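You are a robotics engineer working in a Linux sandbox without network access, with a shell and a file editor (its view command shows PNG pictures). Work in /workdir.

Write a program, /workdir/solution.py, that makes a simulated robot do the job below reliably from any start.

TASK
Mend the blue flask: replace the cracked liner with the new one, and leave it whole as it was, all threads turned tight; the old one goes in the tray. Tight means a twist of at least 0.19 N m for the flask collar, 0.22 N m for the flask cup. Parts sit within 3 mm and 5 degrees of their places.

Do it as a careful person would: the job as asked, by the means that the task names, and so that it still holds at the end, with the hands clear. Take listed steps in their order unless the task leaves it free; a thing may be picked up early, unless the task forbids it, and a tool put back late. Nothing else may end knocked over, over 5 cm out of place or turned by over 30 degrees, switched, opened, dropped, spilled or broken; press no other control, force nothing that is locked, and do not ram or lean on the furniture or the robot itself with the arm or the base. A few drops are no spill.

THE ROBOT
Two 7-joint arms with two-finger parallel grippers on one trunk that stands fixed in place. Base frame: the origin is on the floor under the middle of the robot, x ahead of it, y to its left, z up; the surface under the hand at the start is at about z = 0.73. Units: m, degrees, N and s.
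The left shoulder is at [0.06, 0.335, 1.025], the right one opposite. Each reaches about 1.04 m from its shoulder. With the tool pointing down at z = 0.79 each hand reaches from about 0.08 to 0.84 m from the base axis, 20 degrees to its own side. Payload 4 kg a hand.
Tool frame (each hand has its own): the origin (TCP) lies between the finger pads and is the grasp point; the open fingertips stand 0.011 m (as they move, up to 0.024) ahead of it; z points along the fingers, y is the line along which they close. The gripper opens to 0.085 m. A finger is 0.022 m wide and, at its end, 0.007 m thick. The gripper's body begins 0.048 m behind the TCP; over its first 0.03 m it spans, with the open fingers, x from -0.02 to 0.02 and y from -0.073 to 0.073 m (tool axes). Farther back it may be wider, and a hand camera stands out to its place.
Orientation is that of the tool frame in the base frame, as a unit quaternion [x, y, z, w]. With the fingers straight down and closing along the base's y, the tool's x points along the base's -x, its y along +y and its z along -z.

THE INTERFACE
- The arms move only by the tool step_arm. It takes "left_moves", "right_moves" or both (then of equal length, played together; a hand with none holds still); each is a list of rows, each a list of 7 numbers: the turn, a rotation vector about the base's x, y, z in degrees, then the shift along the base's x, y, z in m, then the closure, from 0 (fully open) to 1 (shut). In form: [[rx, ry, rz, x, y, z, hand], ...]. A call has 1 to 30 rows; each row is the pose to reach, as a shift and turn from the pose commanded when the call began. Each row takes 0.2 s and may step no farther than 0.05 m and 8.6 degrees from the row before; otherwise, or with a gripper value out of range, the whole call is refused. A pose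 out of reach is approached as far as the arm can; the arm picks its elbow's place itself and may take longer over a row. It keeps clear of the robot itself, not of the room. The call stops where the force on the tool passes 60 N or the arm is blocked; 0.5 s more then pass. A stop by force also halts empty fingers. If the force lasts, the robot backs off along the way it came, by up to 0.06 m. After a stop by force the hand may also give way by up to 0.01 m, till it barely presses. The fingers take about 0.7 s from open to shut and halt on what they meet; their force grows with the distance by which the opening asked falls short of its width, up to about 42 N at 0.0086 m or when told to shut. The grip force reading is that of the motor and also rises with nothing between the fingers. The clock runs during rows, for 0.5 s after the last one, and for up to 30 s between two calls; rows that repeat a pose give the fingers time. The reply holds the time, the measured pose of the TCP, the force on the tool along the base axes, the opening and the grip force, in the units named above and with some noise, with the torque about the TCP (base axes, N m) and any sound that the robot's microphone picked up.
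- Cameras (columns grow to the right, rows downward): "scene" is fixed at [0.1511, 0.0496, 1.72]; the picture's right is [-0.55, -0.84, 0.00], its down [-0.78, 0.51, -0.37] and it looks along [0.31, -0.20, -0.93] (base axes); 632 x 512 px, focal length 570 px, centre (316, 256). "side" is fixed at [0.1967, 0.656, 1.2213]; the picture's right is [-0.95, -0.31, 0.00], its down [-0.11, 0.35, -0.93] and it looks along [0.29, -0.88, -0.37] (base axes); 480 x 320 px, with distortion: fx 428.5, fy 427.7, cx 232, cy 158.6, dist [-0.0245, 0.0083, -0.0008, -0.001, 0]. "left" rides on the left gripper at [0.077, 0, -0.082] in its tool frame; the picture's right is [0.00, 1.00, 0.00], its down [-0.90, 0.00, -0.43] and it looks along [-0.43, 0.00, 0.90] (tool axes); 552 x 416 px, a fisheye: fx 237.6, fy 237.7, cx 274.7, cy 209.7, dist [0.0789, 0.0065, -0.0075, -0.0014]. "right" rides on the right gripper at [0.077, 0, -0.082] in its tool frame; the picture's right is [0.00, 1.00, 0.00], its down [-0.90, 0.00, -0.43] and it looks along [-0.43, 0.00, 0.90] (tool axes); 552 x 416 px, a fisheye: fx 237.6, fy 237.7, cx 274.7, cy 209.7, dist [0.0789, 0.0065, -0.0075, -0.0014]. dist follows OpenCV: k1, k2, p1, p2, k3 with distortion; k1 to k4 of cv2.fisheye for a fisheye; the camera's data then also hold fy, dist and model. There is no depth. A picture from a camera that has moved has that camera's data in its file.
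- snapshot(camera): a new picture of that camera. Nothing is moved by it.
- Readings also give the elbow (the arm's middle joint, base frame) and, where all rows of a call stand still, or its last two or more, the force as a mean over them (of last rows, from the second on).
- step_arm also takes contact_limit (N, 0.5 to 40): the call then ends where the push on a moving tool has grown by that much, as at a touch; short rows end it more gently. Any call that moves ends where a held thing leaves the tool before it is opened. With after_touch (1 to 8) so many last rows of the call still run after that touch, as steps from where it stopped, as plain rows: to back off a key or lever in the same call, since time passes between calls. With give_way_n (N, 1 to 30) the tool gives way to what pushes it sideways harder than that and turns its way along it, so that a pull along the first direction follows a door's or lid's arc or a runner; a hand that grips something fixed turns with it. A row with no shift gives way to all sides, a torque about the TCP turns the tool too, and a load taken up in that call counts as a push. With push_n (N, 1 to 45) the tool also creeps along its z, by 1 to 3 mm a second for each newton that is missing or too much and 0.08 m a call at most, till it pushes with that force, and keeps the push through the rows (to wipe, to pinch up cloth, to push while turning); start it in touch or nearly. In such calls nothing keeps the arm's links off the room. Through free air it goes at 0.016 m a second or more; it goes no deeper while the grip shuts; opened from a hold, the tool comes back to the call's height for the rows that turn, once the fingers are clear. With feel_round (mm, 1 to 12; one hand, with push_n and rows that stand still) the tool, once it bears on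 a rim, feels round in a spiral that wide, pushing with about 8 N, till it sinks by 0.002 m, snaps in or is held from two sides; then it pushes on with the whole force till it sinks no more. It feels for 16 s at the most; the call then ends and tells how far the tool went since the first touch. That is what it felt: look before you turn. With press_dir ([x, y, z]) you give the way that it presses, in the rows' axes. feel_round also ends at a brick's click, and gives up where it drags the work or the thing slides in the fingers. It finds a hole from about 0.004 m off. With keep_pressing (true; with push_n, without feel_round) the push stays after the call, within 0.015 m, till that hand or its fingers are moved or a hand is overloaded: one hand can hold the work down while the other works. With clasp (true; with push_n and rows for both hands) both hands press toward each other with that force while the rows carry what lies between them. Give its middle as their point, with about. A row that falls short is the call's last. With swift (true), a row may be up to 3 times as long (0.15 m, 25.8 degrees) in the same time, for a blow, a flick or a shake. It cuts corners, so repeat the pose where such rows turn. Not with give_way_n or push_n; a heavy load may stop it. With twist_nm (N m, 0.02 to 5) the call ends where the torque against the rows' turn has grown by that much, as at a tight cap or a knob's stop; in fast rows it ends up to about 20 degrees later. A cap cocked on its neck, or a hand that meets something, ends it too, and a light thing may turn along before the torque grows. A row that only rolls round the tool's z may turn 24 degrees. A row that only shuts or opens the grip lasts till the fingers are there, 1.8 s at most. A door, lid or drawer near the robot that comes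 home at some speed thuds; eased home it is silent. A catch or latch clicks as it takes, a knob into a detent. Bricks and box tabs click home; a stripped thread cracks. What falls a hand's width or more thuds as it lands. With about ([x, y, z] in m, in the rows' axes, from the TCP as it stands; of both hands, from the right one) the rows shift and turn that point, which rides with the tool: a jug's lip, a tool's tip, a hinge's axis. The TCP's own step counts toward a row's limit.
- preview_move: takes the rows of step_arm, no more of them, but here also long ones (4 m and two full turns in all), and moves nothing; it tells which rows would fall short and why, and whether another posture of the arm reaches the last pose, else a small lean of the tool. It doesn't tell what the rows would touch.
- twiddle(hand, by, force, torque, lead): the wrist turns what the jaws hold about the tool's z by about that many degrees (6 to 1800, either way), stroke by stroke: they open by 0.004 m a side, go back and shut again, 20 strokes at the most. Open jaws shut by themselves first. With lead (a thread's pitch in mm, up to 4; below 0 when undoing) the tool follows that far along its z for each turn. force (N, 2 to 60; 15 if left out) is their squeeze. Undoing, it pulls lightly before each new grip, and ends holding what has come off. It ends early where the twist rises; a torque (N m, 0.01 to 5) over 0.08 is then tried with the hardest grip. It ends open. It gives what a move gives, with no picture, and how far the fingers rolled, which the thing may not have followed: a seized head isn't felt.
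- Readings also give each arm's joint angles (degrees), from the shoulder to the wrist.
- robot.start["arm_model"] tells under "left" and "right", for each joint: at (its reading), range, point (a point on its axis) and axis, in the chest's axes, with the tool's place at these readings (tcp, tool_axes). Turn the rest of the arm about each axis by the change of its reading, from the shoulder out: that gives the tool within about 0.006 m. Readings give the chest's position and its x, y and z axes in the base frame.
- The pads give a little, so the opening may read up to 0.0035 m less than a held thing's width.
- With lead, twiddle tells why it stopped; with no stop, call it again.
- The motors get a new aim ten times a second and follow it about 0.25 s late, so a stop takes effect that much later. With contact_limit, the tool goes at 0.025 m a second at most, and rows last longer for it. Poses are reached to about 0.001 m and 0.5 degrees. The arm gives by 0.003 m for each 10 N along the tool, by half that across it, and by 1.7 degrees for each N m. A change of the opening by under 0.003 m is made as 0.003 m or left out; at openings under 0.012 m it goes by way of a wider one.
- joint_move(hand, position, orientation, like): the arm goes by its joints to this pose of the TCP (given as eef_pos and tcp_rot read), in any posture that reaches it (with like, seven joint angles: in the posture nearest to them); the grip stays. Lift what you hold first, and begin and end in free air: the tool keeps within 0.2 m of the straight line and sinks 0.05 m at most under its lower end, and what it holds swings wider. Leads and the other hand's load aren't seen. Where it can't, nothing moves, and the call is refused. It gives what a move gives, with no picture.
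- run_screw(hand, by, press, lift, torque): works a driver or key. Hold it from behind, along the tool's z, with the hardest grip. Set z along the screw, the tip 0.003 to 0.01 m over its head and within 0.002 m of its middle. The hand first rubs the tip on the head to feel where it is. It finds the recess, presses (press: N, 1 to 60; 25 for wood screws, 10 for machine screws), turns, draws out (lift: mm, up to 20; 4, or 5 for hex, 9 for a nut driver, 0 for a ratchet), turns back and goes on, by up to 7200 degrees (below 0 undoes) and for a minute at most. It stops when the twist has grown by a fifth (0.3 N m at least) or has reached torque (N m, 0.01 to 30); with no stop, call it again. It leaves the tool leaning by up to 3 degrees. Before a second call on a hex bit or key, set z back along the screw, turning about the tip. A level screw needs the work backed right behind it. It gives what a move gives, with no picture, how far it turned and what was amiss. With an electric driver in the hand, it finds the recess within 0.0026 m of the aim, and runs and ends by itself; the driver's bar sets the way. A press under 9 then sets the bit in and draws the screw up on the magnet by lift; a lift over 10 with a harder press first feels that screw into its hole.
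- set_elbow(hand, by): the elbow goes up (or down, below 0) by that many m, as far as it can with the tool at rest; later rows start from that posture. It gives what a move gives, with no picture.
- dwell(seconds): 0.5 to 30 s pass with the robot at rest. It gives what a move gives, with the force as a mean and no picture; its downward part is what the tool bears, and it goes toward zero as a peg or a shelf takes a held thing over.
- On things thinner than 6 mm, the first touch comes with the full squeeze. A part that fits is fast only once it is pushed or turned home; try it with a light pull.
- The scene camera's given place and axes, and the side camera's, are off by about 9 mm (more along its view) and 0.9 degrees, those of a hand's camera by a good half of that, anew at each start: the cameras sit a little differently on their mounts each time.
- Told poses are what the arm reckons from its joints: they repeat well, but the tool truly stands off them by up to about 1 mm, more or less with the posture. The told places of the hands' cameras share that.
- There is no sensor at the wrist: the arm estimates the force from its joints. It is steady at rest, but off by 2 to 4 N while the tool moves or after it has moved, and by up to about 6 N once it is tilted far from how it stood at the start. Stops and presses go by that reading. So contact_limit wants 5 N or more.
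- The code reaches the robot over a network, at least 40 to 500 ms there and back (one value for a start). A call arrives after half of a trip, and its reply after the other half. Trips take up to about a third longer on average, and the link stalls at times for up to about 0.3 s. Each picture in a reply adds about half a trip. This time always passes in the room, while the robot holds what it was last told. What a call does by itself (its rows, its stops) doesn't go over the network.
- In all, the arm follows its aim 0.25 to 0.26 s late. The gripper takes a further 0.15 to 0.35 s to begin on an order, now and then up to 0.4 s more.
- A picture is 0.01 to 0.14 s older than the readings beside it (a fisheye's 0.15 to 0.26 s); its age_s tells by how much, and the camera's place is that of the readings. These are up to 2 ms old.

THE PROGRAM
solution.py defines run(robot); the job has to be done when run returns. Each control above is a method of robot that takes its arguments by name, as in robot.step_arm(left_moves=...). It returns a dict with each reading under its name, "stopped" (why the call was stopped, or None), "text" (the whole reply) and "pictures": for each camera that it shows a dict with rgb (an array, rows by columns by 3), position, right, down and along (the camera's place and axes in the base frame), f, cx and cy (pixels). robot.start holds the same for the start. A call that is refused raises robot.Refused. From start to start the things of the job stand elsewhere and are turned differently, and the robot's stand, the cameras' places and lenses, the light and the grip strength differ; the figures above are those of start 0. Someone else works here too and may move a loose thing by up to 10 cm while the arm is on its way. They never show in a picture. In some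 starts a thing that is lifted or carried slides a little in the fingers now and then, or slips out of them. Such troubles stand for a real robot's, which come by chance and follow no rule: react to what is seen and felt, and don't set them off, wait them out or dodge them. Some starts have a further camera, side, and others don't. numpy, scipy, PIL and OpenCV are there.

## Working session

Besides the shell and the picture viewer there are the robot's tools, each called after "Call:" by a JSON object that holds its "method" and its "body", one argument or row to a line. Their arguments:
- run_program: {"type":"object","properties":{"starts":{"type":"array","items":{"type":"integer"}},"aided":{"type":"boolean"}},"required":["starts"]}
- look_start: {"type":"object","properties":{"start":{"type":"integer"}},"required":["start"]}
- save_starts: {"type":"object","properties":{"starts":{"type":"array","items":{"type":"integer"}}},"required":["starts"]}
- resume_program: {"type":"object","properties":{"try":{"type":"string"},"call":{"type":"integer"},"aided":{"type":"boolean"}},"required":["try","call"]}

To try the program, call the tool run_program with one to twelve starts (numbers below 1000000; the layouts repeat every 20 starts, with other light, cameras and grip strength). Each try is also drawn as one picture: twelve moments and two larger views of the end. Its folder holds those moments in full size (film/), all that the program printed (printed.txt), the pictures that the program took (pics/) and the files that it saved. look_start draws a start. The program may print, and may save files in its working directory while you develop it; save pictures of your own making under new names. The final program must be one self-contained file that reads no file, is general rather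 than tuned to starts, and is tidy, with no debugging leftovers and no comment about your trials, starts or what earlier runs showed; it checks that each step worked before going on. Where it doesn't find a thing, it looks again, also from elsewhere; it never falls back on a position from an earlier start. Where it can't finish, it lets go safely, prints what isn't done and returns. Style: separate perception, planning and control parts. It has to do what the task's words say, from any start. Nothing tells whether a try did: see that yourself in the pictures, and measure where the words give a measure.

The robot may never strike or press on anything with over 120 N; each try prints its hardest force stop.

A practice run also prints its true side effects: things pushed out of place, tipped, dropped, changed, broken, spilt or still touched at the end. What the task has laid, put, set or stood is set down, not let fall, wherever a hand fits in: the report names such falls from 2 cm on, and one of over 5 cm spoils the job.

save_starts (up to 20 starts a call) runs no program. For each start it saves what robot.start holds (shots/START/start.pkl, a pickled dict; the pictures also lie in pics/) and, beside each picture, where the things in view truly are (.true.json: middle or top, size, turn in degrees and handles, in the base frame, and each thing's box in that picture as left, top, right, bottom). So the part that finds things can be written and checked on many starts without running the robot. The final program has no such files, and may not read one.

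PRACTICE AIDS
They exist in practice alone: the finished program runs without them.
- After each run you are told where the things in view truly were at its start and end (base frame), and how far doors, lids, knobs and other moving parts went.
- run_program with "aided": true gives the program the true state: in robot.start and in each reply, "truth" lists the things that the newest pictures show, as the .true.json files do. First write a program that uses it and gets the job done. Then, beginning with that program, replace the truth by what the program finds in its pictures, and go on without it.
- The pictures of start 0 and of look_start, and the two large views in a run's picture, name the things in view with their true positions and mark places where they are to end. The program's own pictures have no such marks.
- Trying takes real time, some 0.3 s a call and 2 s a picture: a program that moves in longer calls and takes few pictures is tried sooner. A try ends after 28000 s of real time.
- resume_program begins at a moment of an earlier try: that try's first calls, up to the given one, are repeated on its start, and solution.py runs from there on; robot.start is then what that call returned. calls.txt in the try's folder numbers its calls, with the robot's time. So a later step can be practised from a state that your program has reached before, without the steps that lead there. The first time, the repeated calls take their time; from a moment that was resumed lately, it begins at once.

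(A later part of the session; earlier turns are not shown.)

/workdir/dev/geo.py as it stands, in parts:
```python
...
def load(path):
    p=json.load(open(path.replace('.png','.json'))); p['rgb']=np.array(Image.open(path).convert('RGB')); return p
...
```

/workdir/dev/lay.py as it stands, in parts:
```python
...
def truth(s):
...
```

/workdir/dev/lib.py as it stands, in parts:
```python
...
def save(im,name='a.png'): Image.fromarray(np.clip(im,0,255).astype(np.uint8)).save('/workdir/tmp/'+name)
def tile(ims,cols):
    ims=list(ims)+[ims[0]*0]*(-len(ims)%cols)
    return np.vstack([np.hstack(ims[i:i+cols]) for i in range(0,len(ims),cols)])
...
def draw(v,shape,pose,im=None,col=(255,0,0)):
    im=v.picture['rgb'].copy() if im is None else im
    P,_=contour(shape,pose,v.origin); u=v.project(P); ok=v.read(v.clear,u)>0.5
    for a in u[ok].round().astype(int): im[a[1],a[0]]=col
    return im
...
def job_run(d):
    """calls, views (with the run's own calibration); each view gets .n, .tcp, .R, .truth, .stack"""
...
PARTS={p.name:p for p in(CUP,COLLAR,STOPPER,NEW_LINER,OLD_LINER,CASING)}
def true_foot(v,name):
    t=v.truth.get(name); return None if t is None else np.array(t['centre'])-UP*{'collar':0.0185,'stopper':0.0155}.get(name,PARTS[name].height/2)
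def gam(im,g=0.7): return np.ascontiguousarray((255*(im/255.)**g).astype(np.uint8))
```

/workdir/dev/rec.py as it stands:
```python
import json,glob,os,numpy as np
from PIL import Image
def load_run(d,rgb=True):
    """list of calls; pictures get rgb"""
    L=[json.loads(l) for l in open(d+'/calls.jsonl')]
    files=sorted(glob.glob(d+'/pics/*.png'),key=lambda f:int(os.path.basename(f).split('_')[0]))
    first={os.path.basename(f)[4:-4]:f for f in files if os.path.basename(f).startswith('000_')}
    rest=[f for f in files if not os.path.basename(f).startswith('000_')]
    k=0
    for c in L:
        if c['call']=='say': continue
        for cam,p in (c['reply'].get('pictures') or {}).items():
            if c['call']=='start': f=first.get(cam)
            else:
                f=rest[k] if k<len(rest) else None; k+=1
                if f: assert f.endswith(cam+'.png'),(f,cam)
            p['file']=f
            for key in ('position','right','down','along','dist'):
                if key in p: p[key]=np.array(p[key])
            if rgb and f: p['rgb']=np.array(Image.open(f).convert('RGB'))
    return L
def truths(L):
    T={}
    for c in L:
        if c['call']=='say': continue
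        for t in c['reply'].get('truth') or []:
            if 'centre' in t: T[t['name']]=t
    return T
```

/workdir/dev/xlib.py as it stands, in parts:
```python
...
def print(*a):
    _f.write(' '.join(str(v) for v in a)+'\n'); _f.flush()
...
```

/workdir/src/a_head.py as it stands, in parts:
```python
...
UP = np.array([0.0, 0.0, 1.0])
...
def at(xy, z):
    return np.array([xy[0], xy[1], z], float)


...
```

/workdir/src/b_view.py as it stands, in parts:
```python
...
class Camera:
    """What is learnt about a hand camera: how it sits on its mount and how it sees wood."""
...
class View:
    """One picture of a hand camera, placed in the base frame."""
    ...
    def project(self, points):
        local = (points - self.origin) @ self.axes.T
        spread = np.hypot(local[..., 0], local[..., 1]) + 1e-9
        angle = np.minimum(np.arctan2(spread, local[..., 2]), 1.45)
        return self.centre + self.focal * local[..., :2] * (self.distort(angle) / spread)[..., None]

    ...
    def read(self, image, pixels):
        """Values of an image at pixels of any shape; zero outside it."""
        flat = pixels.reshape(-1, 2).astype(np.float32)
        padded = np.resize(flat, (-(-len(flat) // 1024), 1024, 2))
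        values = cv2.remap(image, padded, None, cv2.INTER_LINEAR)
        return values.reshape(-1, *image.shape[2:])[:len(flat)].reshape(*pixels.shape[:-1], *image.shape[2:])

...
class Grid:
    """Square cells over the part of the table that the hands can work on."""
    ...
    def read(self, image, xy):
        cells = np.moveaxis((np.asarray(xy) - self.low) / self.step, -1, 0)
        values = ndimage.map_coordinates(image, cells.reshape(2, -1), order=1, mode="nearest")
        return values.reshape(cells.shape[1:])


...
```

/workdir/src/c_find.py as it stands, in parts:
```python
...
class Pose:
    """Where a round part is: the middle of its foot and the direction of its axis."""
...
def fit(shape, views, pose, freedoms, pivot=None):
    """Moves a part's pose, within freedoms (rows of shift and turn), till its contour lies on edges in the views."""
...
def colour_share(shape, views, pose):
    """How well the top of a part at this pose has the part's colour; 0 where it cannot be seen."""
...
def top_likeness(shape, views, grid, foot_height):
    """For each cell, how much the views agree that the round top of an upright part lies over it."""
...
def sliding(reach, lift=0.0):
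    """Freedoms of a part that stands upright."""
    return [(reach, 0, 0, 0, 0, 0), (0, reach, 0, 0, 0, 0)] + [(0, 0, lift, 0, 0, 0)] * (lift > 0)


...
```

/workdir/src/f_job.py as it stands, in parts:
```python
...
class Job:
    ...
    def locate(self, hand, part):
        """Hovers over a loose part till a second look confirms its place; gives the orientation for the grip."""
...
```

```bash
cd /workdir && cat > dev/t13.py <<'EOF'
exec(open('/workdir/dev/lib.py').read())
L,V=job_run('019_start139')
v=[v for v in V if v.n==69][0]; print(v.truth['cup']); print(v.truth['casing'])
for c in L:
    if c['call']!='say' and c['n'] in (64,65,66,67): print(c['n'],c['reply']['left_eef_pos'],c['reply']['left_wrist_force'],c['reply']['left_ft_torque'],c['reply']['left_finger_gap'],c['reply']['right_ft_torque'], c['reply']['right_tcp_rot'])
ims=[gam(v.picture['rgb'])]
L,V=job_run('019_start138')
ims+=[gam(v.picture['rgb']) for v in V if v.hand=='right' and (v.stack[-2:]==['set_down','look'] or v.stack[-2:]==['put_on','look'])][:8]
save(tile([cv2.resize(i,None,fx=0.8,fy=0.8,interpolation=cv2.INTER_AREA) for i in ims],3))
EOF
python dev/t13.py
```

```text
{'name': 'flask cup', 'centre': [0.341, -0.041, 0.993], 'size': [0.065, 0.065, 0.08], 'yaw': 60.0, 'tilt': 7, 'foot_top_z': [0.949, 1.038]}
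{'name': 'flask casing', 'centre': [0.486, -0.033, 0.809], 'size': [0.065, 0.065, 0.15], 'yaw': -116.0, 'tilt': 8, 'foot_top_z': [0.729, 0.889]}
64 [0.4851, -0.034, 0.8156] [0.2, -1.5, -4.0] [-0.76, 0.03, 0.34] 0.0648 [0.06, -0.13, 0.05] [0.337, 0.941, 0.002, 0.0]
65 [0.4851, -0.033, 0.8155] [-0.1, 1.5, -3.6] [-0.8, -0.1, 0.35] 0.0648 [0.19, -0.38, -0.04] [0.338, 0.941, 0.001, 0.0]
66 [0.4854, -0.0332, 0.818] [0.0, 2.6, 1.6] [-0.73, -0.11, 0.42] 0.0648 [-0.06, -0.15, 0.06] [0.338, 0.941, 0.002, 0.001]
67 [0.4854, -0.0332, 0.818] [-0.1, 2.3, 1.6] [-0.74, -0.1, 0.44] 0.0645 [-0.05, -0.33, 0.08] [0.338, 0.941, 0.002, 0.001]
```

View /workdir/tmp/a.png

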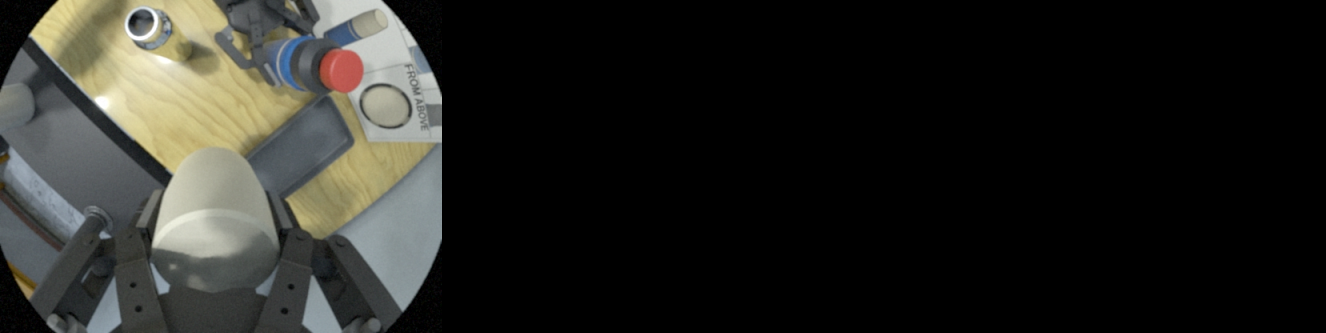

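```bash
cd /workdir && cat > dev/t14.py <<'EOF'
exec(open('/workdir/dev/lib.py').read())
import collections
say=lambda *a:None
S=[]
for d in sorted(glob.glob('/workdir/runs/01[489]_*')):
    L,V=job_run(d)
    # replay the trims of the right camera
    for v in V:
        if v.stack[-2:] not in(['set_down','look'],['put_on','look']) or v.gap>0.07: continue
        if v.hand=='left' and v.stack[-2]=='put_on': continue
        c=[n for n in PARTS if n!='casing' and n in v.truth and abs(PARTS[n].width-v.gap)<0.003 and np.linalg.norm(np.array(v.truth[n]['centre'])[:2]-v.tcp[:2])<0.03]
        if not c: continue
        n=c[0]
        S.append(dict(run=d[-12:],n=v.n,name=n,picture=v.picture,mount=v.camera.mount.copy(),wood=v.camera.wood,gap=v.gap,tcp=v.tcp,R=v.R,foot=true_foot(v,n),tilt=v.truth[n].get('tilt',0),hand=v.hand))
pickle.dump(S,open('/workdir/tmp/inhand.pkl','wb')); print(len(S))
EOF
python dev/t14.py
cat > dev/t15.py <<'EOF'
exec(open('/workdir/dev/lib.py').read())
S=pickle.load(open('/workdir/tmp/inhand.pkl','rb'))
def view(s):
    c=Camera(); c.mount=s['mount']; c.wood=s['wood']; return View(s['picture'],c,s['gap'])
if __name__=='__main__':
    ims=[]
    for name in ('cup','collar','stopper','new liner','cracked liner'):
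        E=[]
        for s in S:
            if s['name']!=name: continue
            v=view(s); p=PARTS[name]; y=s['R'][:,1]; x=np.cross(y,-UP)
            foot=s['foot'].copy(); 
            if abs(s['R'][2,2])>0.999: foot[:2]=s['tcp'][:2]
            pivot=foot+(p.grip_height-0.01)*UP
            q=fit(p,[v],Pose(foot,UP),[(0,0,0.010,0,0,0),(0,0,0,*(12*y)),(*(0.003*x),0,0,0)],pivot)
            piv=q.foot+(p.grip_height-0.01)*q.axis-pivot
            E.append((piv[2]*1000,np.degrees(q.axis@x),piv@x*1000,q.quality,s['tilt']))
            if len(E)<5: ims.append(draw(v,p,q,gam(v.picture['rgb']))[110:416,130:430])
        E=np.array(E); g=E[E[:,4]==0]; print(name,len(E),'mean',g.mean(0),'std',g.std(0),'max',abs(g).max(0),'minq',g[:,3].min()); print(E[E[:,4]>0])
    save(tile(ims,4))
EOF
python dev/t15.py
```

```text
0Traceback (most recent call last):
  File "/workdir/dev/t15.py", line 19, in <module>
    E=np.array(E); g=E[E[:,4]==0]; print(name,len(E),'mean',g.mean(0),'std',g.std(0),'max',abs(g).max(0),'minq',g[:,3].min()); print(E[E[:,4]>0])
                       ~^^^^^
IndexError: too many indices for array: array is 1-dimensional, but 2 were indexed
```

View /workdir/tmp/a.png

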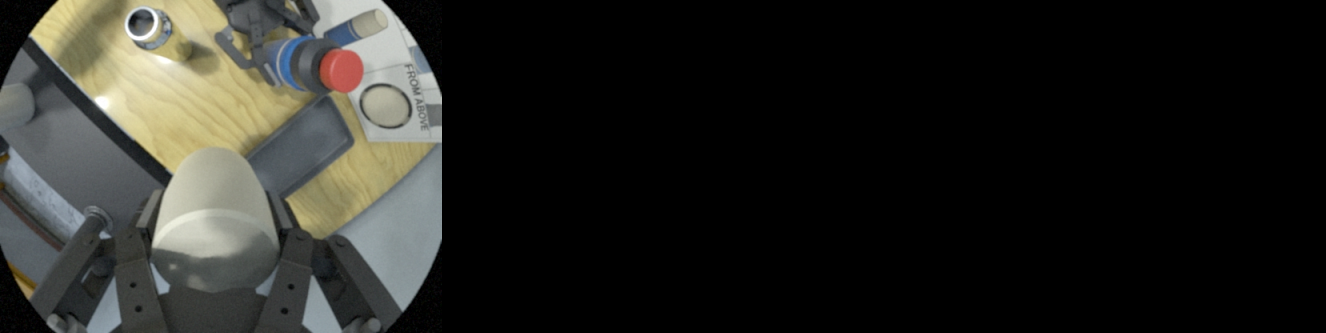

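```bash
cd /workdir && grep -m3 '"snapshot".*set_down' runs/019_start138/calls.jsonl | cut -c1-150; sed -i "s/v.stack\[-2:\] not in(\['set_down','look'\],\['put_on','look'\])/v.stack[-3:-1] not in(['set_down','look'],['put_on','look'])/; s/v.stack\[-2\]=='put_on'/v.stack[-3]=='put_on'/" dev/t14.py; python dev/t14.py && python dev/t15.py
```

```text
{"n": 60, "call": "snapshot", "stack": ["mend", "take_off", "set_down", "look", "call"], "args": {"camera": "right"}, "reply": {"stopped": null, "text
{"n": 80, "call": "snapshot", "stack": ["mend", "take_off", "set_down", "look", "call"], "args": {"camera": "right"}, "reply": {"stopped": null, "text
{"n": 116, "call": "snapshot", "stack": ["mend", "take_off", "set_down", "look", "call"], "args": {"camera": "right"}, "reply": {"stopped": null, "tex
187
cup 44 mean [ 1.35 -0.95 -0.55  0.42  0.  ] std [3.41 1.51 1.83 0.07 0.  ] max [9.38 3.61 3.45 0.53 0.  ] minq 0.2876093475638185
[[-1.5  -0.72 -0.99  0.44  1.  ]
 [ 2.43 -1.45  0.    0.33  1.  ]
 [ 1.82 -1.82 -0.55  0.51  1.  ]
 [ 3.62  0.72  0.35  0.43  1.  ]
 [ 1.81  6.89 -0.73  0.42  7.  ]
 [-1.52  0.   -1.55  0.47  1.  ]
 [-0.   -2.18 -0.82  0.46  1.  ]]
collar 43 mean [ 0.38 -0.04 -0.76  0.27  0.  ] std [1.46 1.04 0.75 0.05 0.  ] max [3.64 4.34 2.54 0.43 0.  ] minq 0.184280726671592
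[[-0.91 -0.36 -0.91  0.26  1.  ]
 [-0.91  0.   -0.55  0.41  1.  ]
 [-0.91  0.   -1.36  0.4   1.  ]
 [-0.6   0.73 -2.    0.3   1.  ]
 [-0.6   0.72 -0.54  0.29  1.  ]
 [ 1.52  0.36 -0.91  0.41  1.  ]]
stopper 43 mean [-0.23  0.44 -0.96  0.44  0.  ] std [1.99 3.44 1.06 0.04 0.  ] max [5.45 7.26 3.54 0.52 0.  ] minq 0.36379247140153437
[[-0.91 -1.09 -0.55  0.46  1.  ]
 [ 0.01  3.62 -1.36  0.3   1.  ]
 [ 2.42 -4.73  0.72  0.4   1.  ]
 [-2.42  0.   -2.18  0.48  1.  ]
 [ 3.33 -6.9  -0.82  0.39  1.  ]
 [-2.72  4.35 -3.08  0.47  1.  ]
 [-1.51  3.99 -2.72  0.53  1.  ]
 [-1.51  2.9  -1.45  0.48  1.  ]
 [-0.91  3.27 -1.09  0.46  1.  ]
 [ 0.    4.36 -2.18  0.46  1.  ]]
new liner 35 mean [-1.59  0.6  -2.37  0.38  0.  ] std [2.28 2.33 1.35 0.07 0.  ] max [7.87 5.8  4.26 0.52 0.  ] minq 0.24719737012736848
[[ 0.91  0.   -1.36  0.41  1.  ]
 [ 0.    0.    0.    0.41  1.  ]
 [-1.82  0.   -1.36  0.38  1.  ]
 [-0.91 -2.18 -2.18  0.39  1.  ]
 [-0.9   2.19 -2.72  0.36  1.  ]
 [-6.96 -0.72 -3.9   0.35  1.  ]
 [-1.51  2.18 -2.72  0.41  1.  ]]
cracked liner 22 mean [-0.24 -0.8  -1.74  0.34  0.  ] std [2.03 1.17 1.63 0.07 0.  ] max [4.24 2.55 3.99 0.47 0.  ] minq 0.24751408512469156
[[ 0.   -2.9  -1.64  0.3   1.  ]
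 [-1.51 -0.72 -2.63  0.31  1.  ]
 [-2.42 -1.09 -2.45  0.41  1.  ]
 [-2.42 -1.81 -2.18  0.35  1.  ]
 [-1.2  -2.17 -3.26  0.41  1.  ]
 [-2.12 -2.18 -2.45  0.35  1.  ]
 [-1.81 -1.09 -3.26  0.27  1.  ]
 [-0.91  1.09 -1.91  0.35  1.  ]]
```

View /workdir/tmp/a.png

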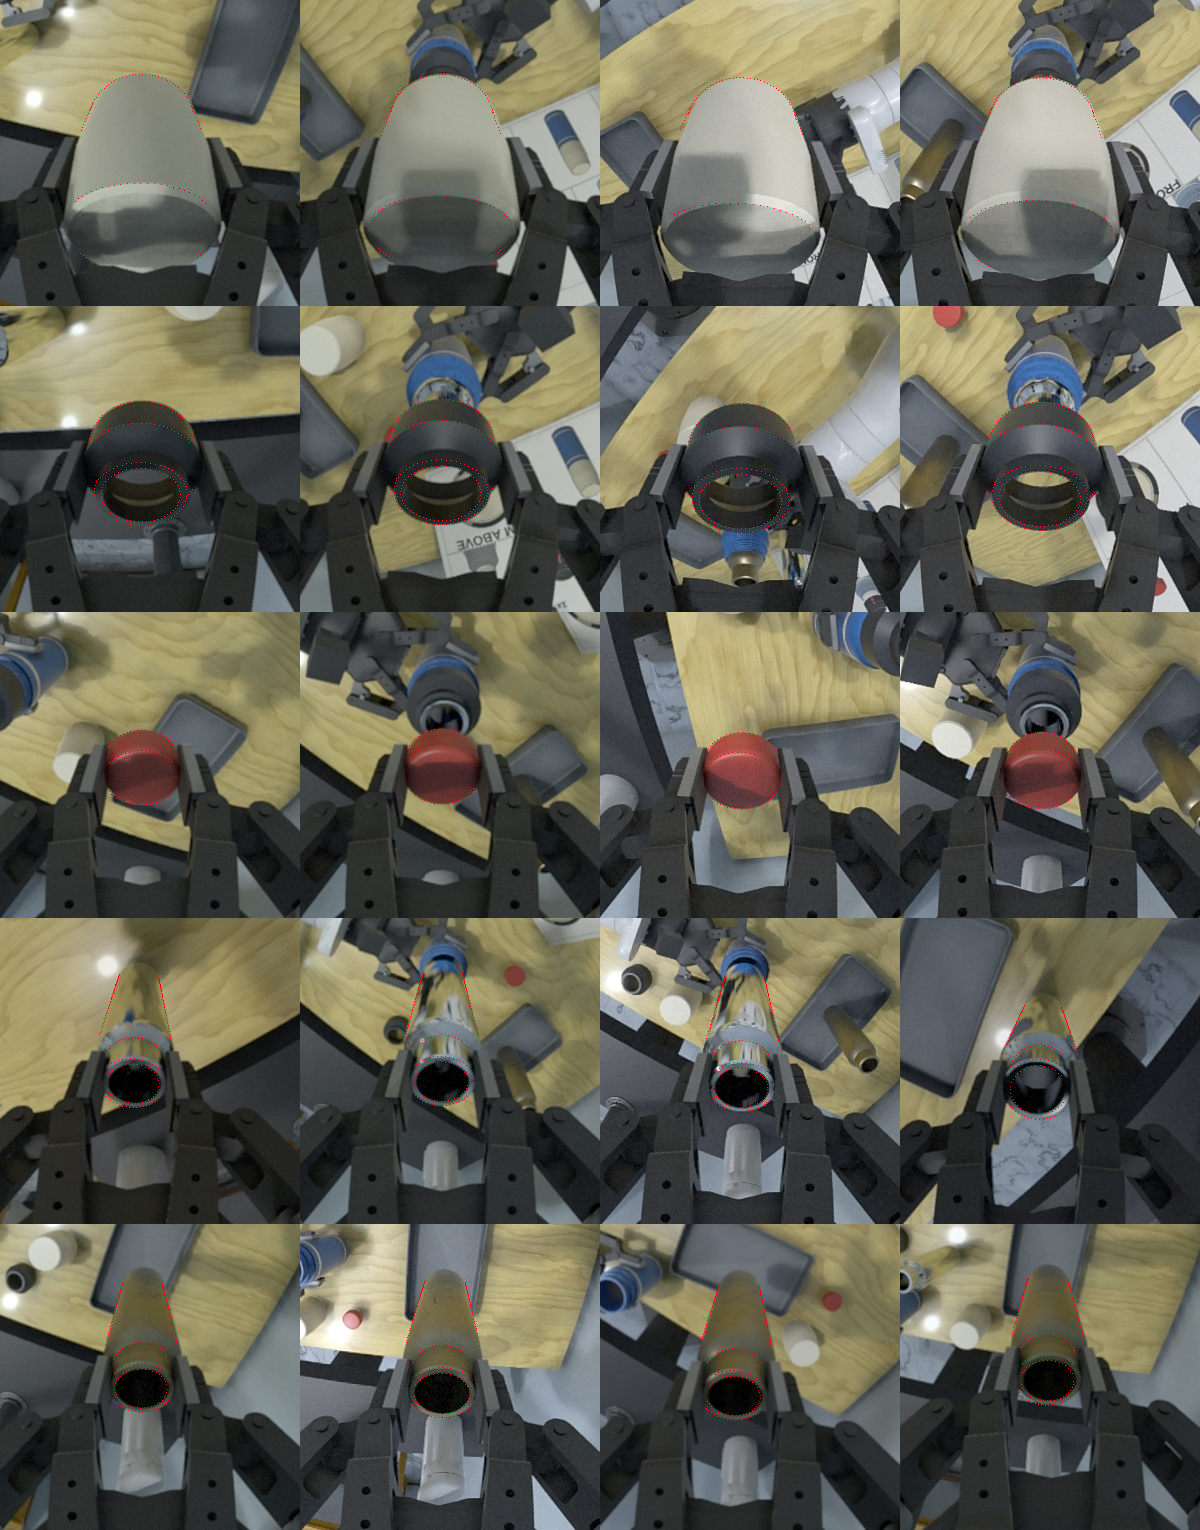

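```bash
cd /workdir && cat > dev/t16.py <<'EOF'
exec(open('/workdir/dev/lib.py').read())
say=lambda *a:None
S=[]
for d in sorted(glob.glob('/workdir/runs/01[489]_*')):
    L,V=job_run(d)
    for v in V:
        if 'locate' not in v.stack: continue
        c=[n for n in PARTS if n!='casing' and n in v.truth and np.linalg.norm(np.array(v.truth[n]['centre'])[:2]-v.tcp[:2])<0.045]
        if not c: continue
        n=c[0]
        S.append(dict(run=d[-12:],n=v.n,name=n,picture=v.picture,mount=v.camera.mount.copy(),wood=v.camera.wood,gap=v.gap,tcp=v.tcp,R=v.R,foot=true_foot(v,n),hand=v.hand,table=v.table,others={k:true_foot(v,k) for k in PARTS if k in v.truth}))
pickle.dump(S,open('/workdir/tmp/locate.pkl','wb')); print(len(S))
EOF
python dev/t16.py
cat > dev/t17.py <<'EOF'
exec(open('/workdir/dev/lib.py').read())
say=lambda *a:None
S=pickle.load(open('/workdir/tmp/locate.pkl','rb'))
def view(s):
    c=Camera(); c.mount=s['mount']; c.wood=s['wood']; return View(s['picture'],c,s['gap'])
if __name__=='__main__':
    ims=[]
    for name in ('cup','collar','stopper','new liner'):
        E=[]; I=[]
        for s in S:
            if s['name']!=name: continue
            v=view(s); p=PARTS[name]; f=at(s['foot'],s['table'])
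            q=fit(p,[v],Pose(f,UP),sliding(0.005)); c=colour_share(p,[v],q)
            E.append((q.quality*c,q.quality,c,*(1000*(q.xy-f[:2]))))
            u=v.project(q.foot+p.height*0.7*UP).round().astype(int)
            I.append(np.pad(draw(v,p,q,gam(v.picture['rgb'])),((100,100),(100,100),(0,0)))[u[1]+20:u[1]+180,u[0]+40:u[0]+160])
        E=np.array(E); o=np.argsort(E[:,0]); print(name,len(E),'pct',np.percentile(E[:,0],[0,5,25,50]),'err',abs(E[:,3:]).max(0),E[:,3:].std(0)); print(E[o[:3]])
        ims+=[cv2.resize(I[k],None,fx=1.6,fy=1.6) for k in o[:6]]
    save(tile(ims,6))
EOF
python dev/t17.py
```

```text
215
cup 44 pct [0.35 0.39 0.44 0.52] err [2.19 1.56] [0.72 0.55]
[[ 0.35  0.35  1.   -1.25 -0.94]
 [ 0.37  0.37  1.   -2.19 -0.94]
 [ 0.39  0.39  1.    0.62 -1.56]]
collar 48 pct [0.32 0.35 0.42 0.44] err [2.19 1.56] [0.66 0.57]
[[ 0.32  0.44  0.74 -0.31 -0.62]
 [ 0.33  0.33  1.    0.94 -0.31]
 [ 0.34  0.48  0.7  -1.25  0.  ]]
stopper 44 pct [0.41 0.47 0.53 0.6 ] err [1.88 1.25] [0.74 0.51]
[[ 0.41  0.59  0.7  -0.94 -0.31]
 [ 0.43  0.61  0.71 -0.94  0.  ]
 [ 0.46  0.46  1.    1.88  0.94]]
new liner 79 pct [0.19 0.21 0.29 0.34] err [2.19 2.19] [0.75 0.84]
[[ 0.19  0.39  0.49  0.62 -0.31]
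 [ 0.21  0.4   0.52 -0.62 -0.94]
 [ 0.21  0.4   0.53 -0.31 -0.62]]
```

View /workdir/tmp/a.png

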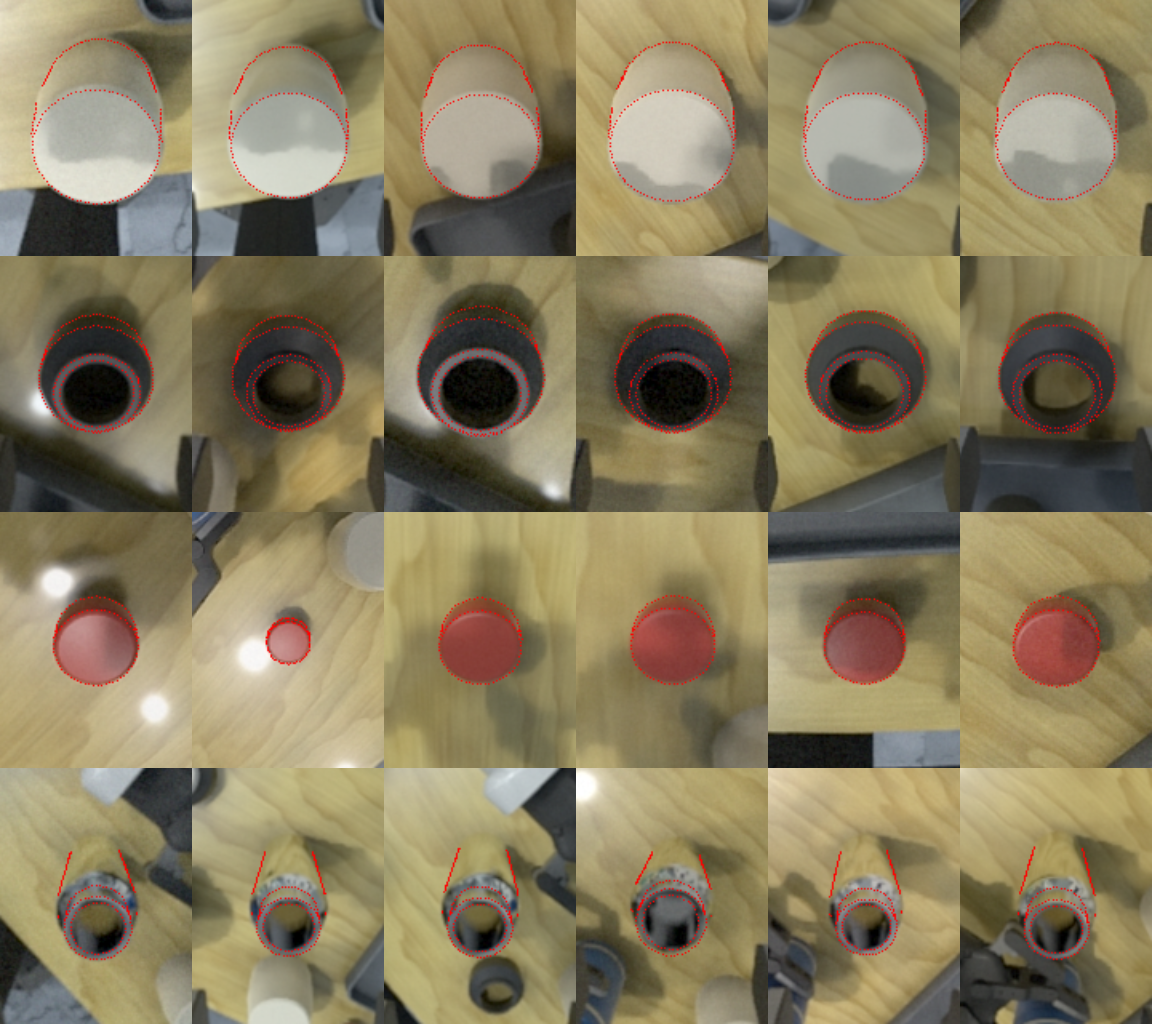

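```bash
cd /workdir && cat > dev/t18.py <<'EOF'
exec(open('/workdir/dev/t17.py').read().split("if __name__")[0])
out={}
for name in ('cup','collar','stopper','new liner'):
    T=[];F=[]
    for s in S:
        if s['name']!=name: continue
        v=view(s); p=PARTS[name]; f=at(s['foot'],s['table'])
        q=fit(p,[v],Pose(f,UP),sliding(0.005)); T.append((q.quality,colour_share(p,[v],q)))
        grid=Grid(0.002,f[:2]-0.17,f[:2]+0.17); lk=top_likeness(p,[v],grid,f[2])
        lk*=np.linalg.norm(grid.xy-f[:2],axis=2)<0.13
        for k,o in s['others'].items():
            if k==name or k=='casing' or (o[2]<s['table']+0.006): lk*=np.linalg.norm(grid.xy-o[:2],axis=2)>p.radius+PARTS[k].radius-0.008
        pk=(lk==ndimage.maximum_filter(lk,11))&(lk>0.03)
        for xy in grid.xy[pk][np.argsort(-lk[pk])[:4]]:
            q=fit(p,[v],Pose(at(xy,f[2]),UP),sliding(0.005)); F.append((q.quality,colour_share(p,[v],q)))
    out[name]=np.array(T),np.array(F).reshape(-1,2)
pickle.dump(out,open('/workdir/tmp/tf.pkl','wb'))
for name,(T,F) in out.items():
    for lab,g in (('lin',lambda c:c),('sat.7',lambda c:np.minimum(c/0.7,1)),('sat.5',lambda c:np.minimum(c/0.5,1))):
        print(name,lab,'true',np.sort(T[:,0]*g(T[:,1]))[:4],'false',np.sort(F[:,0]*g(F[:,1]))[::-1][:5],len(F))
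EOF
python dev/t18.py
```

```text
cup lin true [0.35 0.37 0.39 0.41] false [0.19 0.19 0.16 0.15 0.15] 144
cup sat.7 true [0.35 0.37 0.39 0.41] false [0.19 0.19 0.17 0.17 0.16] 144
cup sat.5 true [0.35 0.37 0.39 0.41] false [0.19 0.19 0.17 0.17 0.16] 144
collar lin true [0.32 0.33 0.34 0.39] false [0.15 0.14 0.14 0.13 0.13] 186
collar sat.7 true [0.33 0.4  0.4  0.41] false [0.16 0.16 0.15 0.15 0.14] 186
collar sat.5 true [0.33 0.4  0.4  0.41] false [0.2  0.18 0.17 0.16 0.16] 186
stopper lin true [0.41 0.43 0.46 0.48] false [0.04] 1
stopper sat.7 true [0.46 0.48 0.51 0.51] false [0.06] 1
stopper sat.5 true [0.46 0.48 0.51 0.51] false [0.08] 1
new liner lin true [0.19 0.21 0.21 0.21] false [0.25 0.23 0.23 0.22 0.21] 316
new liner sat.7 true [0.26 0.26 0.27 0.3 ] false [0.3  0.29 0.26 0.24 0.24] 316
new liner sat.5 true [0.26 0.26 0.3  0.31] false [0.3  0.29 0.26 0.24 0.24] 316
```

```bash
cd /workdir && python dev/show.py 019_start137 0 400 ty | grep -E "casing|tight|TIGHT|screw" | sed -E 's/\| (cup|new liner|collar|stopper|cracked liner|tray) [^|]*//g' | cut -c1-120; python - <<'EOF'
import json
for r in ('018_start123','019_start136','014_start120'):
    o=[]
    for l in open(f'/workdir/runs/{r}/calls.jsonl'):
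        c=json.loads(l)
        if c['call']!='say' and 'right_elbow' in c['reply'] and c['reply']['right_elbow'][1]<-0.43: o.append((c['n'],c['stack'][1:3],c['reply']['right_elbow']))
    print(r,len(o),o[:2],o[-1:])
EOF
```

```text
0 |    T | casing (0.594, 0.086, 0.805) t0 y-73 
45 |    T | casing (0.593, 0.086, 0.82) t0 y-73 
46 |    T | casing (0.518, 0.026, 0.805) t0 y-80 
181 |    T | casing (0.516, 0.024, 0.805) t0 y-83 
210 456s screw collar False 510 [0.5153 0.0245 0.8995] 0.46
215 472s screw collar False 299 [0.5156 0.0238 0.8978] 0.46
220 491s screw collar False 89 [0.5157 0.024  0.8958] 0.46
225 502s screw collar True 69 [0.5149 0.0252 0.8956] 0.46
226 502s tight 83.3 -0.13
227 503s tight 81.5 -0.09
228 504s tight 80.2 -0.02
229 505s tight 78.9 -0.1
230 506s tight 77.4 -0.1
231 507s tight 75.9 -0.13
232 508s tight 74.3 -0.16
233 508s tight 72.7 -0.18
234 509s tight 71.2 -0.18
235 510s tight 69.9 -0.19
236 511s tight 68.1 -0.1
237 512s tight 66.8 -0.06
238 513s tight 65.0 -0.1
239 514s tight 63.6 -0.12
240 518s screw collar True 8 [0.5159 0.0256 0.8953] 0.46
241 519s tight 23.4 0.12
242 520s tight 22.2 0.22
243 521s tight 20.5 0.29
244 |    T | casing (0.515, 0.023, 0.805) t0 y-86
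244 522s tight 19.3 0.19
245 522s tight 17.7 0.29
246 523s tight 15.9 0.32
247 524s tight 14.8 0.25
248 525s tight 13.2 0.31
249 526s tight 12.3 0.44
250 527s tight 11.2 1.02
253 530s TIGHT at -5
304 628s screw cup False 330 [0.5154 0.0235 0.9054] 0.17
309 643s screw cup False 120 [0.5154 0.0234 0.9021] 0.17
314 655s screw cup True 70 [0.5157 0.0238 0.9025] 0.17
315 656s tight 53.6 0.3
316 657s tight 52.2 0.17
317 658s tight 50.6 0.21
318 659s tight 49.3 0.24
319 660s tight 47.8 0.22
320 660s tight 45.9 0.35
321 661s tight 44.8 0.3
322 662s tight 43.0 0.13
323 663s tight 41.5 0.08
324 664s tight 40.1 0.13
325 665s tight 38.5 0.22
326 666s tight 37.2 0.21
327 666s tight 35.7 0.18
328 667s tight 34.2 0.22
329 673s screw cup True 1 [0.5161 0.0239 0.9016] 0.17
330 674s tight -15.3 0.33
331 674s tight -16.9 0.39
332 675s tight -18.2 0.43
333 |    T | casing (0.515, 0.024, 0.805) t0 y-89 
333 676s tight -19.3 0.87
336 680s TIGHT at -4
341 |    T | casing (0.516, 0.024, 0.82) t0 y-88 
342 |    T | casing (0.593, 0.084, 0.82) t0 y-88 
344 |    T | casing (0.594, 0.083, 0.805) t0 y-88 
018_start123 2 [(0, [], [0.1662, -0.4911, 1.399]), (1, ['survey', 'change_posture'], [0.1662, -0.4911, 1.399])] [(1, ['survey', 'change_posture'], [0.1662, -0.4911, 1.399])]
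019_start136 4 [(342, ['go', 'move'], [0.155, -0.4551, 1.415]), (343, ['release_hold', 'set_gap'], [0.155, -0.4551, 1.415])] [(346, ['release_hold', 'go'], [0.155, -0.4551, 1.415])]
014_start120 2 [(0, [], [0.2009, -0.488, 1.3879]), (1, ['survey', 'change_posture'], [0.2009, -0.488, 1.3879])] [(1, ['survey', 'change_posture'], [0.2009, -0.488, 1.3879])]
```

```bash
cd /workdir && python dev/show.py 019_start137 43 51 cty | cut -c1-200; python - <<'EOF'
import json,glob,re
for d in sorted(glob.glob('/workdir/runs/019_*')):
    line=''
    for l in open(d+'/calls.jsonl'):
        c=json.loads(l)
        if c['call']!='say': continue
        t=c['text'].split()
        if t[0]=='screw' and t[2]=='True': line+=f' | {t[1]}@{t[3]} s{t[-1]}:'
        if t[0]=='tight': line+=f' {int(round(float(t[2])*100))}'
        if t[0]=='TIGHT': line+=f' T{t[2]}'
    print(d[-3:],line)
EOF
```

```text
43 79s take_hold/feel/move l [0.5936, 0.0844, 0.8164] F [1.4, 4.9, -1.1] gap 0.0853  
44 81s grip/set_gap/rows l [0.5934, 0.0847, 0.8165] F [1.0, 4.6, -0.3] gap 0.0645  
45 |    T | casing (0.593, 0.086, 0.82) t0 y-73 | cup (0.593, 0.086, 0.911) t0 y-73
45 82s shift_flask/go/move l [0.5935, 0.0849, 0.8314] F [1.4, 2.6, -5.7] gap 0.0645  
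46 |    T | casing (0.518, 0.026, 0.805) t0 y-80 | cup (0.518, 0.026, 0.896) t0 y-80
46 85s shift_flask/go/move l [0.5195, 0.0199, 0.8332] F [4.2, 5.2, 2.6] gap 0.0645  
48 86s shift_flask/feel/move l [0.5195, 0.0199, 0.8331] F [3.5, 4.8, 1.2] gap 0.0645 stopped in row 2 (left hand): the force on the tool changed by as much 
48 86s shift True [-0.0005 -0.0007  0.0166]
49 88s shift_flask/set_gap/rows l [0.5194, 0.0199, 0.8331] F [3.3, 4.4, 0.2] gap 0.0853  
50 89s shift_flask/go/move l [0.5203, 0.0205, 0.8158] F [2.1, 3.1, 2.1] gap 0.0853  
51 91s grip/set_gap/rows l [0.5203, 0.0206, 0.816] F [1.9, 3.4, 2.2] gap 0.0645  
136  | collar@82 s0.37: -20 -17 -14 -11 -13 -2 -2 5 2 9 4 -4 3 2 | collar@1 s0.37: 8 26 46 53 T-4 | cup@269 s0.4: -12 -10 -8 -12 -12 -5 -17 -10 -5 -14 -10 -9 -7 -2 | cup@10 s0.4: 17 22 24 14 40 26 21 35 48 27 36 25 28 58 T-10
137  | collar@69 s0.46: -13 -9 -2 -10 -10 -13 -16 -18 -18 -19 -10 -6 -10 -12 | collar@8 s0.46: 12 22 29 19 29 32 25 31 44 102 T-5 | cup@70 s0.17: 30 17 21 24 22 35 30 13 8 13 22 21 18 22 | cup@1 s0.17: 33 39 43 87 T-4
138  | collar@-3 s-0.39: 23 43 54 T-6 | cup@-3 s-0.29: 12 31 52 T-6
139 
140  | collar@13 s0.22: 22 14 27 31 31 13 15 19 11 10 60 T-2 | cup@455 s0.11: 10 5 -1 -6 1 -2 -7 -7 8 -2 8 5 5 -3 | cup@419 s0.11: 11 -1 12 1 1 16 19 -16 18 -7 11 6 3 1 | cup@17 s0.11: 28 20 29 22 18 32 22 15 18 27 33 21 34 22 | cup@-5 s0.11: 30 79 T-7
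141  | collar@-1 s0.14: 36 80 T-3 | cup@11 s0.19: 27 31 8 15 32 25 17 43 34 57 T-3
145  | collar@0 s-0.03: 49 T-1 | cup@293 s-0.03: 6 17 16 19 15 13 13 13 9 25 15 32 32 28 | cup@15 s-0.03: 23 43 46 T11
148  | collar@9 s0.15: 16 30 36 35 30 38 32 35 59 T-4 | cup@17 s0.02: 24 30 23 24 30 28 24 27 36 44 44 37 38 40 | cup@-5 s0.02: 22 42 62 T-8
149  | collar@2 s0.02: 36 25 35 35 19 58 T-5 | cup@8 s0.06: 30 38 37 42 34 37 44 55 35 35 72 T-7
156  | collar@195 s0.3: -8 -11 -11 -10 -12 -12 -12 -14 -12 -11 -16 -17 -22 -26 | collar@0 s0.3: 28 86 T-2 | cup@0 s0.12: 43 76 T-3
157 
158  | collar@16 s0.24: 50 33 33 36 45 45 38 41 37 26 41 29 70 T-3 | cup@43 s0.36: 18 8 -7 9 14 8 -3 2 5 -8 -1 12 -7 3 | cup@-2 s0.36: 54 48 T-4
```

```bash
cd /workdir && cat > dev/t19.py <<'EOF'
import json,glob,re,sys,numpy as np
from PIL import Image, ImageDraw
runs=sorted(sum([glob.glob('/workdir/runs/'+a+'*') for a in sys.argv[1:]],[]))
W,H=300,170; ims=[]
for d in runs:
    L=[json.loads(l) for l in open(d+'/calls.jsonl')]; R={}; cur=[]; base=None
    for c in L:
        if c['call']=='say':
            t=c['text'].split()
            if t[0]=='screw': und=float(t[3]); part=t[1]; roll0=None
            if t[0]=='TIGHT':
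                im=Image.new('RGB',(W,H),'white'); D=ImageDraw.Draw(im); A=np.array(cur); b=np.mean(slack[-4:],0)
                for v in(0,0.5,1): D.line([(0,H-40-v*100),(W,H-40-v*100)],fill='#ccc')
                n=len(A)
                for k,col in((0,'red'),(1,'blue')):
                    pts=[(W-10-(n-1-i)*7,H-40-100*(A[i,k]-b[k])) for i in range(n)]
                    if n>1: D.line(pts,fill=col)
                    for p in pts: D.ellipse([p[0]-1,p[1]-1,p[0]+1,p[1]+1],fill=col)
                for i in range(n):
                    if A[i,2]: D.line([(W-10-(n-1-i)*7,0),(W-10-(n-1-i)*7,8)],fill='green')
                D.text((3,10),f'{d[-3:]} {part} T{t[2]}',fill='black'); D.rectangle([0,0,W-1,H-1],outline='black'); ims.append(np.array(im)); cur=[]
            continue
        R.update(c['reply']); s=(R['right_ft_torque'][2],-R['left_ft_torque'][2])
        if 'tighten' in c['stack']: cur.append((*s,c['call']=='dwell'))
        elif 'screw_on' in c['stack'] and c['call']=='dwell': slack=(slack if 'slack' in dir() else [])+[s]
ims+=[ims[0]*0]*(-len(ims)%5)
Image.fromarray(np.vstack([np.hstack(ims[i:i+5]) for i in range(0,len(ims),5)])).save('/workdir/tmp/a.png')
EOF
python dev/t19.py 019_ 018_start12
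```

```text
(no output)
```

View /workdir/tmp/a.png

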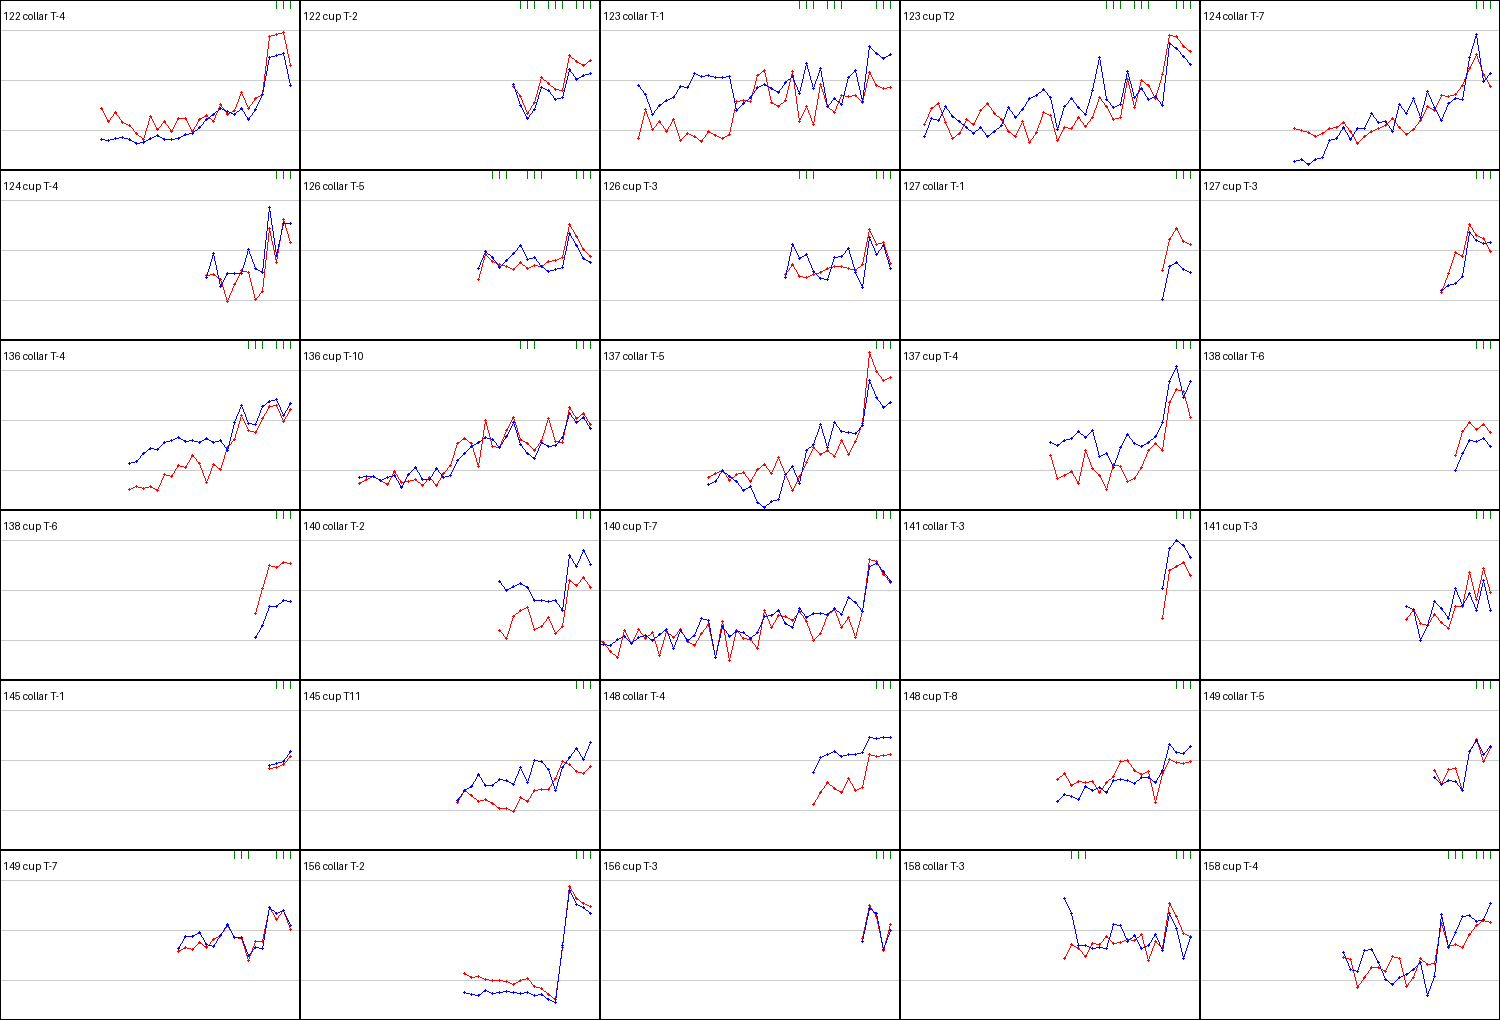

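```bash
cd /workdir && cat > dev/t20.py <<'EOF'
import json,glob,re,sys,numpy as np
runs=sorted(sum([glob.glob('/workdir/runs/'+a+'*') for a in sys.argv[1:]],[]))
w=lambda a:(a+180)%360-180
for d in runs:
    L=[json.loads(l) for l in open(d+'/calls.jsonl')]; T={}; out=[]
    rel={}; tot={}; 
    for c in L:
        if c['call']=='say':
            t=c['text'].split()
            if t[0]=='screw': part=t[1]
            if t[0]=='tight': out.append(f"{int(float(t[2])*100)}({tot.get(part,0):.0f})")
            if t[0]=='TIGHT': print(d[-3:],part,'T'+t[2],' '.join(out[-7:]),'z',T[part]['centre'][2]); out=[]
            continue
        for x in c['reply'].get('truth') or []:
            if 'yaw' in x: T[x['name'].replace('flask ','')]=x
        for p in('collar','cup'):
            if p in T and 'casing' in T:
                r=T[p]['yaw']-T['casing']['yaw']
                if 'screw_on' in c['stack'] and ('turn' in c['stack'] and 'regrip' not in c['stack']) and p in rel:
                    dd=w(r-rel[p]); tot[p]=tot.get(p,0)+(dd if dd<60 else dd-360)
                elif 'screw_on' in c['stack'] and p in rel: tot[p]=tot.get(p,0)+w(r-rel[p])
                elif 'seat' in c['stack'] and not(p=='collar' and 0): tot[p]=0
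                rel[p]=r
EOF
python dev/t20.py 019_ 018_
```

```text
122 collar T-4 17(-714) 17(-715) 28(-717) 16(-718) 26(-720) 35(-720) 83(-720) z 0.887
122 cup T-2 46(-539) 49(-540) 70(-540) z 0.896
123 collar T-1 30(-713) 48(-715) 45(-716) 34(-718) 38(-719) 20(-721) 62(-721) z 0.887
123 cup T2 11(-528) 28(-530) 54(-531) 56(-533) 34(-534) 42(-541) 92(-541) z 0.896
124 collar T-7 28(-714) 19(-716) 20(-717) 28(-719) 31(-720) 35(-720) 65(-720) z 0.887
124 cup T-4 15(-534) 24(-535) 31(-537) 42(-538) 19(-540) 21(-541) 85(-541) z 0.896
126 collar T-5 48(-714) 39(-715) 47(-716) 34(-718) 36(-719) 38(-720) 72(-720) z 0.887
126 cup T-3 28(-533) 40(-535) 40(-536) 44(-537) 30(-538) 26(-539) 68(-540) z 0.896
127 collar T-1 18(-719) 50(-719) z 0.887
127 cup T-3 7(-536) 19(-537) 30(-539) 32(-540) 70(-540) z 0.896
130 collar T2 35(-716) 51(-717) z 0.887
130 cup T-8 44(-538) 34(-539) 44(-540) 40(-540) 28(-541) 45(-540) 67(-540) z 0.896
131 collar T-3 23(-717) 39(-717) 34(-718) 41(-720) 87(-720) z 0.887
131 cup T-5 37(-534) 28(-536) 33(-537) 41(-539) 42(-540) 30(-542) 84(-541) z 0.896
132 collar T-8 11(-721) 45(-722) 36(-721) 30(-721) 61(-721) 57(-721) z 0.887
132 cup T-10 28(-540) 35(-541) 55(-540) 33(-541) 26(-541) 66(-540) 68(-541) z 0.896
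133 collar T-2 25(-715) 21(-716) 16(-717) 22(-719) 18(-721) 63(-720) z 0.887
133 cup T-15 40(-540) 43(-540) 36(-541) 28(-541) 27(-541) 26(-541) 66(-540) z 0.896
134 collar T-10 37(-716) 23(-717) 27(-718) 39(-720) 28(-720) 49(-721) 60(-721) z 0.887
134 cup T-6 33(-533) 32(-535) 39(-537) 34(-538) 41(-538) 33(-540) 65(-541) z 0.896
135 collar T-6 20(-715) 21(-716) 10(-718) 13(-719) 12(-720) 30(-721) 61(-720) z 0.887
135 cup T-3 28(-533) 44(-535) 36(-536) 33(-537) 36(-539) 19(-539) 67(-540) z 0.896
136 collar T-4 -4(-656) 3(-657) 2(-659) 8(-718) 26(-720) 46(-720) 53(-720) z 0.887
136 cup T-10 35(-541) 48(-540) 27(-541) 36(-541) 25(-541) 28(-541) 57(-540) z 0.896
137 collar T-5 19(-714) 28(-715) 32(-717) 25(-718) 31(-720) 44(-720) 102(-721) z 0.887
137 cup T-4 21(-487) 18(-488) 22(-490) 33(-538) 39(-539) 43(-540) 87(-541) z 0.896
138 collar T-6 23(-719) 43(-720) 54(-720) z 0.887
138 cup T-6 12(-540) 31(-541) 52(-541) z 0.896
140 collar T-2 31(-713) 13(-714) 15(-716) 19(-717) 11(-719) 10(-720) 60(-721) z 0.887
140 cup T-7 27(-533) 33(-534) 21(-536) 34(-538) 22(-539) 30(-540) 79(-541) z 0.896
141 collar T-3 36(-720) 80(-720) z 0.887
141 cup T-3 15(-533) 32(-535) 25(-536) 17(-537) 43(-538) 34(-540) 56(-541) z 0.896
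145 collar T-1 49(-720) z 0.887
145 cup T11 15(-266) 32(-267) 32(-269) 28(-271) 23(-529) 43(-530) 46(-531) z 0.896
148 collar T-4 36(-714) 35(-715) 30(-717) 38(-718) 32(-720) 35(-721) 59(-721) z 0.887
148 cup T-8 44(-536) 37(-537) 38(-539) 40(-540) 22(-539) 42(-539) 62(-540) z 0.896
149 collar T-5 36(-715) 25(-716) 35(-718) 35(-719) 19(-721) 57(-721) z 0.887
149 cup T-7 34(-538) 37(-539) 44(-540) 55(-541) 35(-540) 35(-540) 72(-540) z 0.896
156 collar T-2 -11(-541) -16(-543) -17(-544) -22(-546) -26(-548) 28(-721) 86(-721) z 0.887
156 cup T-3 43(-540) 76(-541) z 0.896
158 collar T-3 38(-713) 41(-714) 37(-715) 26(-717) 41(-718) 28(-720) 70(-721) z 0.887
158 cup T-4 -8(-511) -1(-512) 12(-514) -7(-515) 3(-516) 54(-541) 48(-541) z 0.896
```

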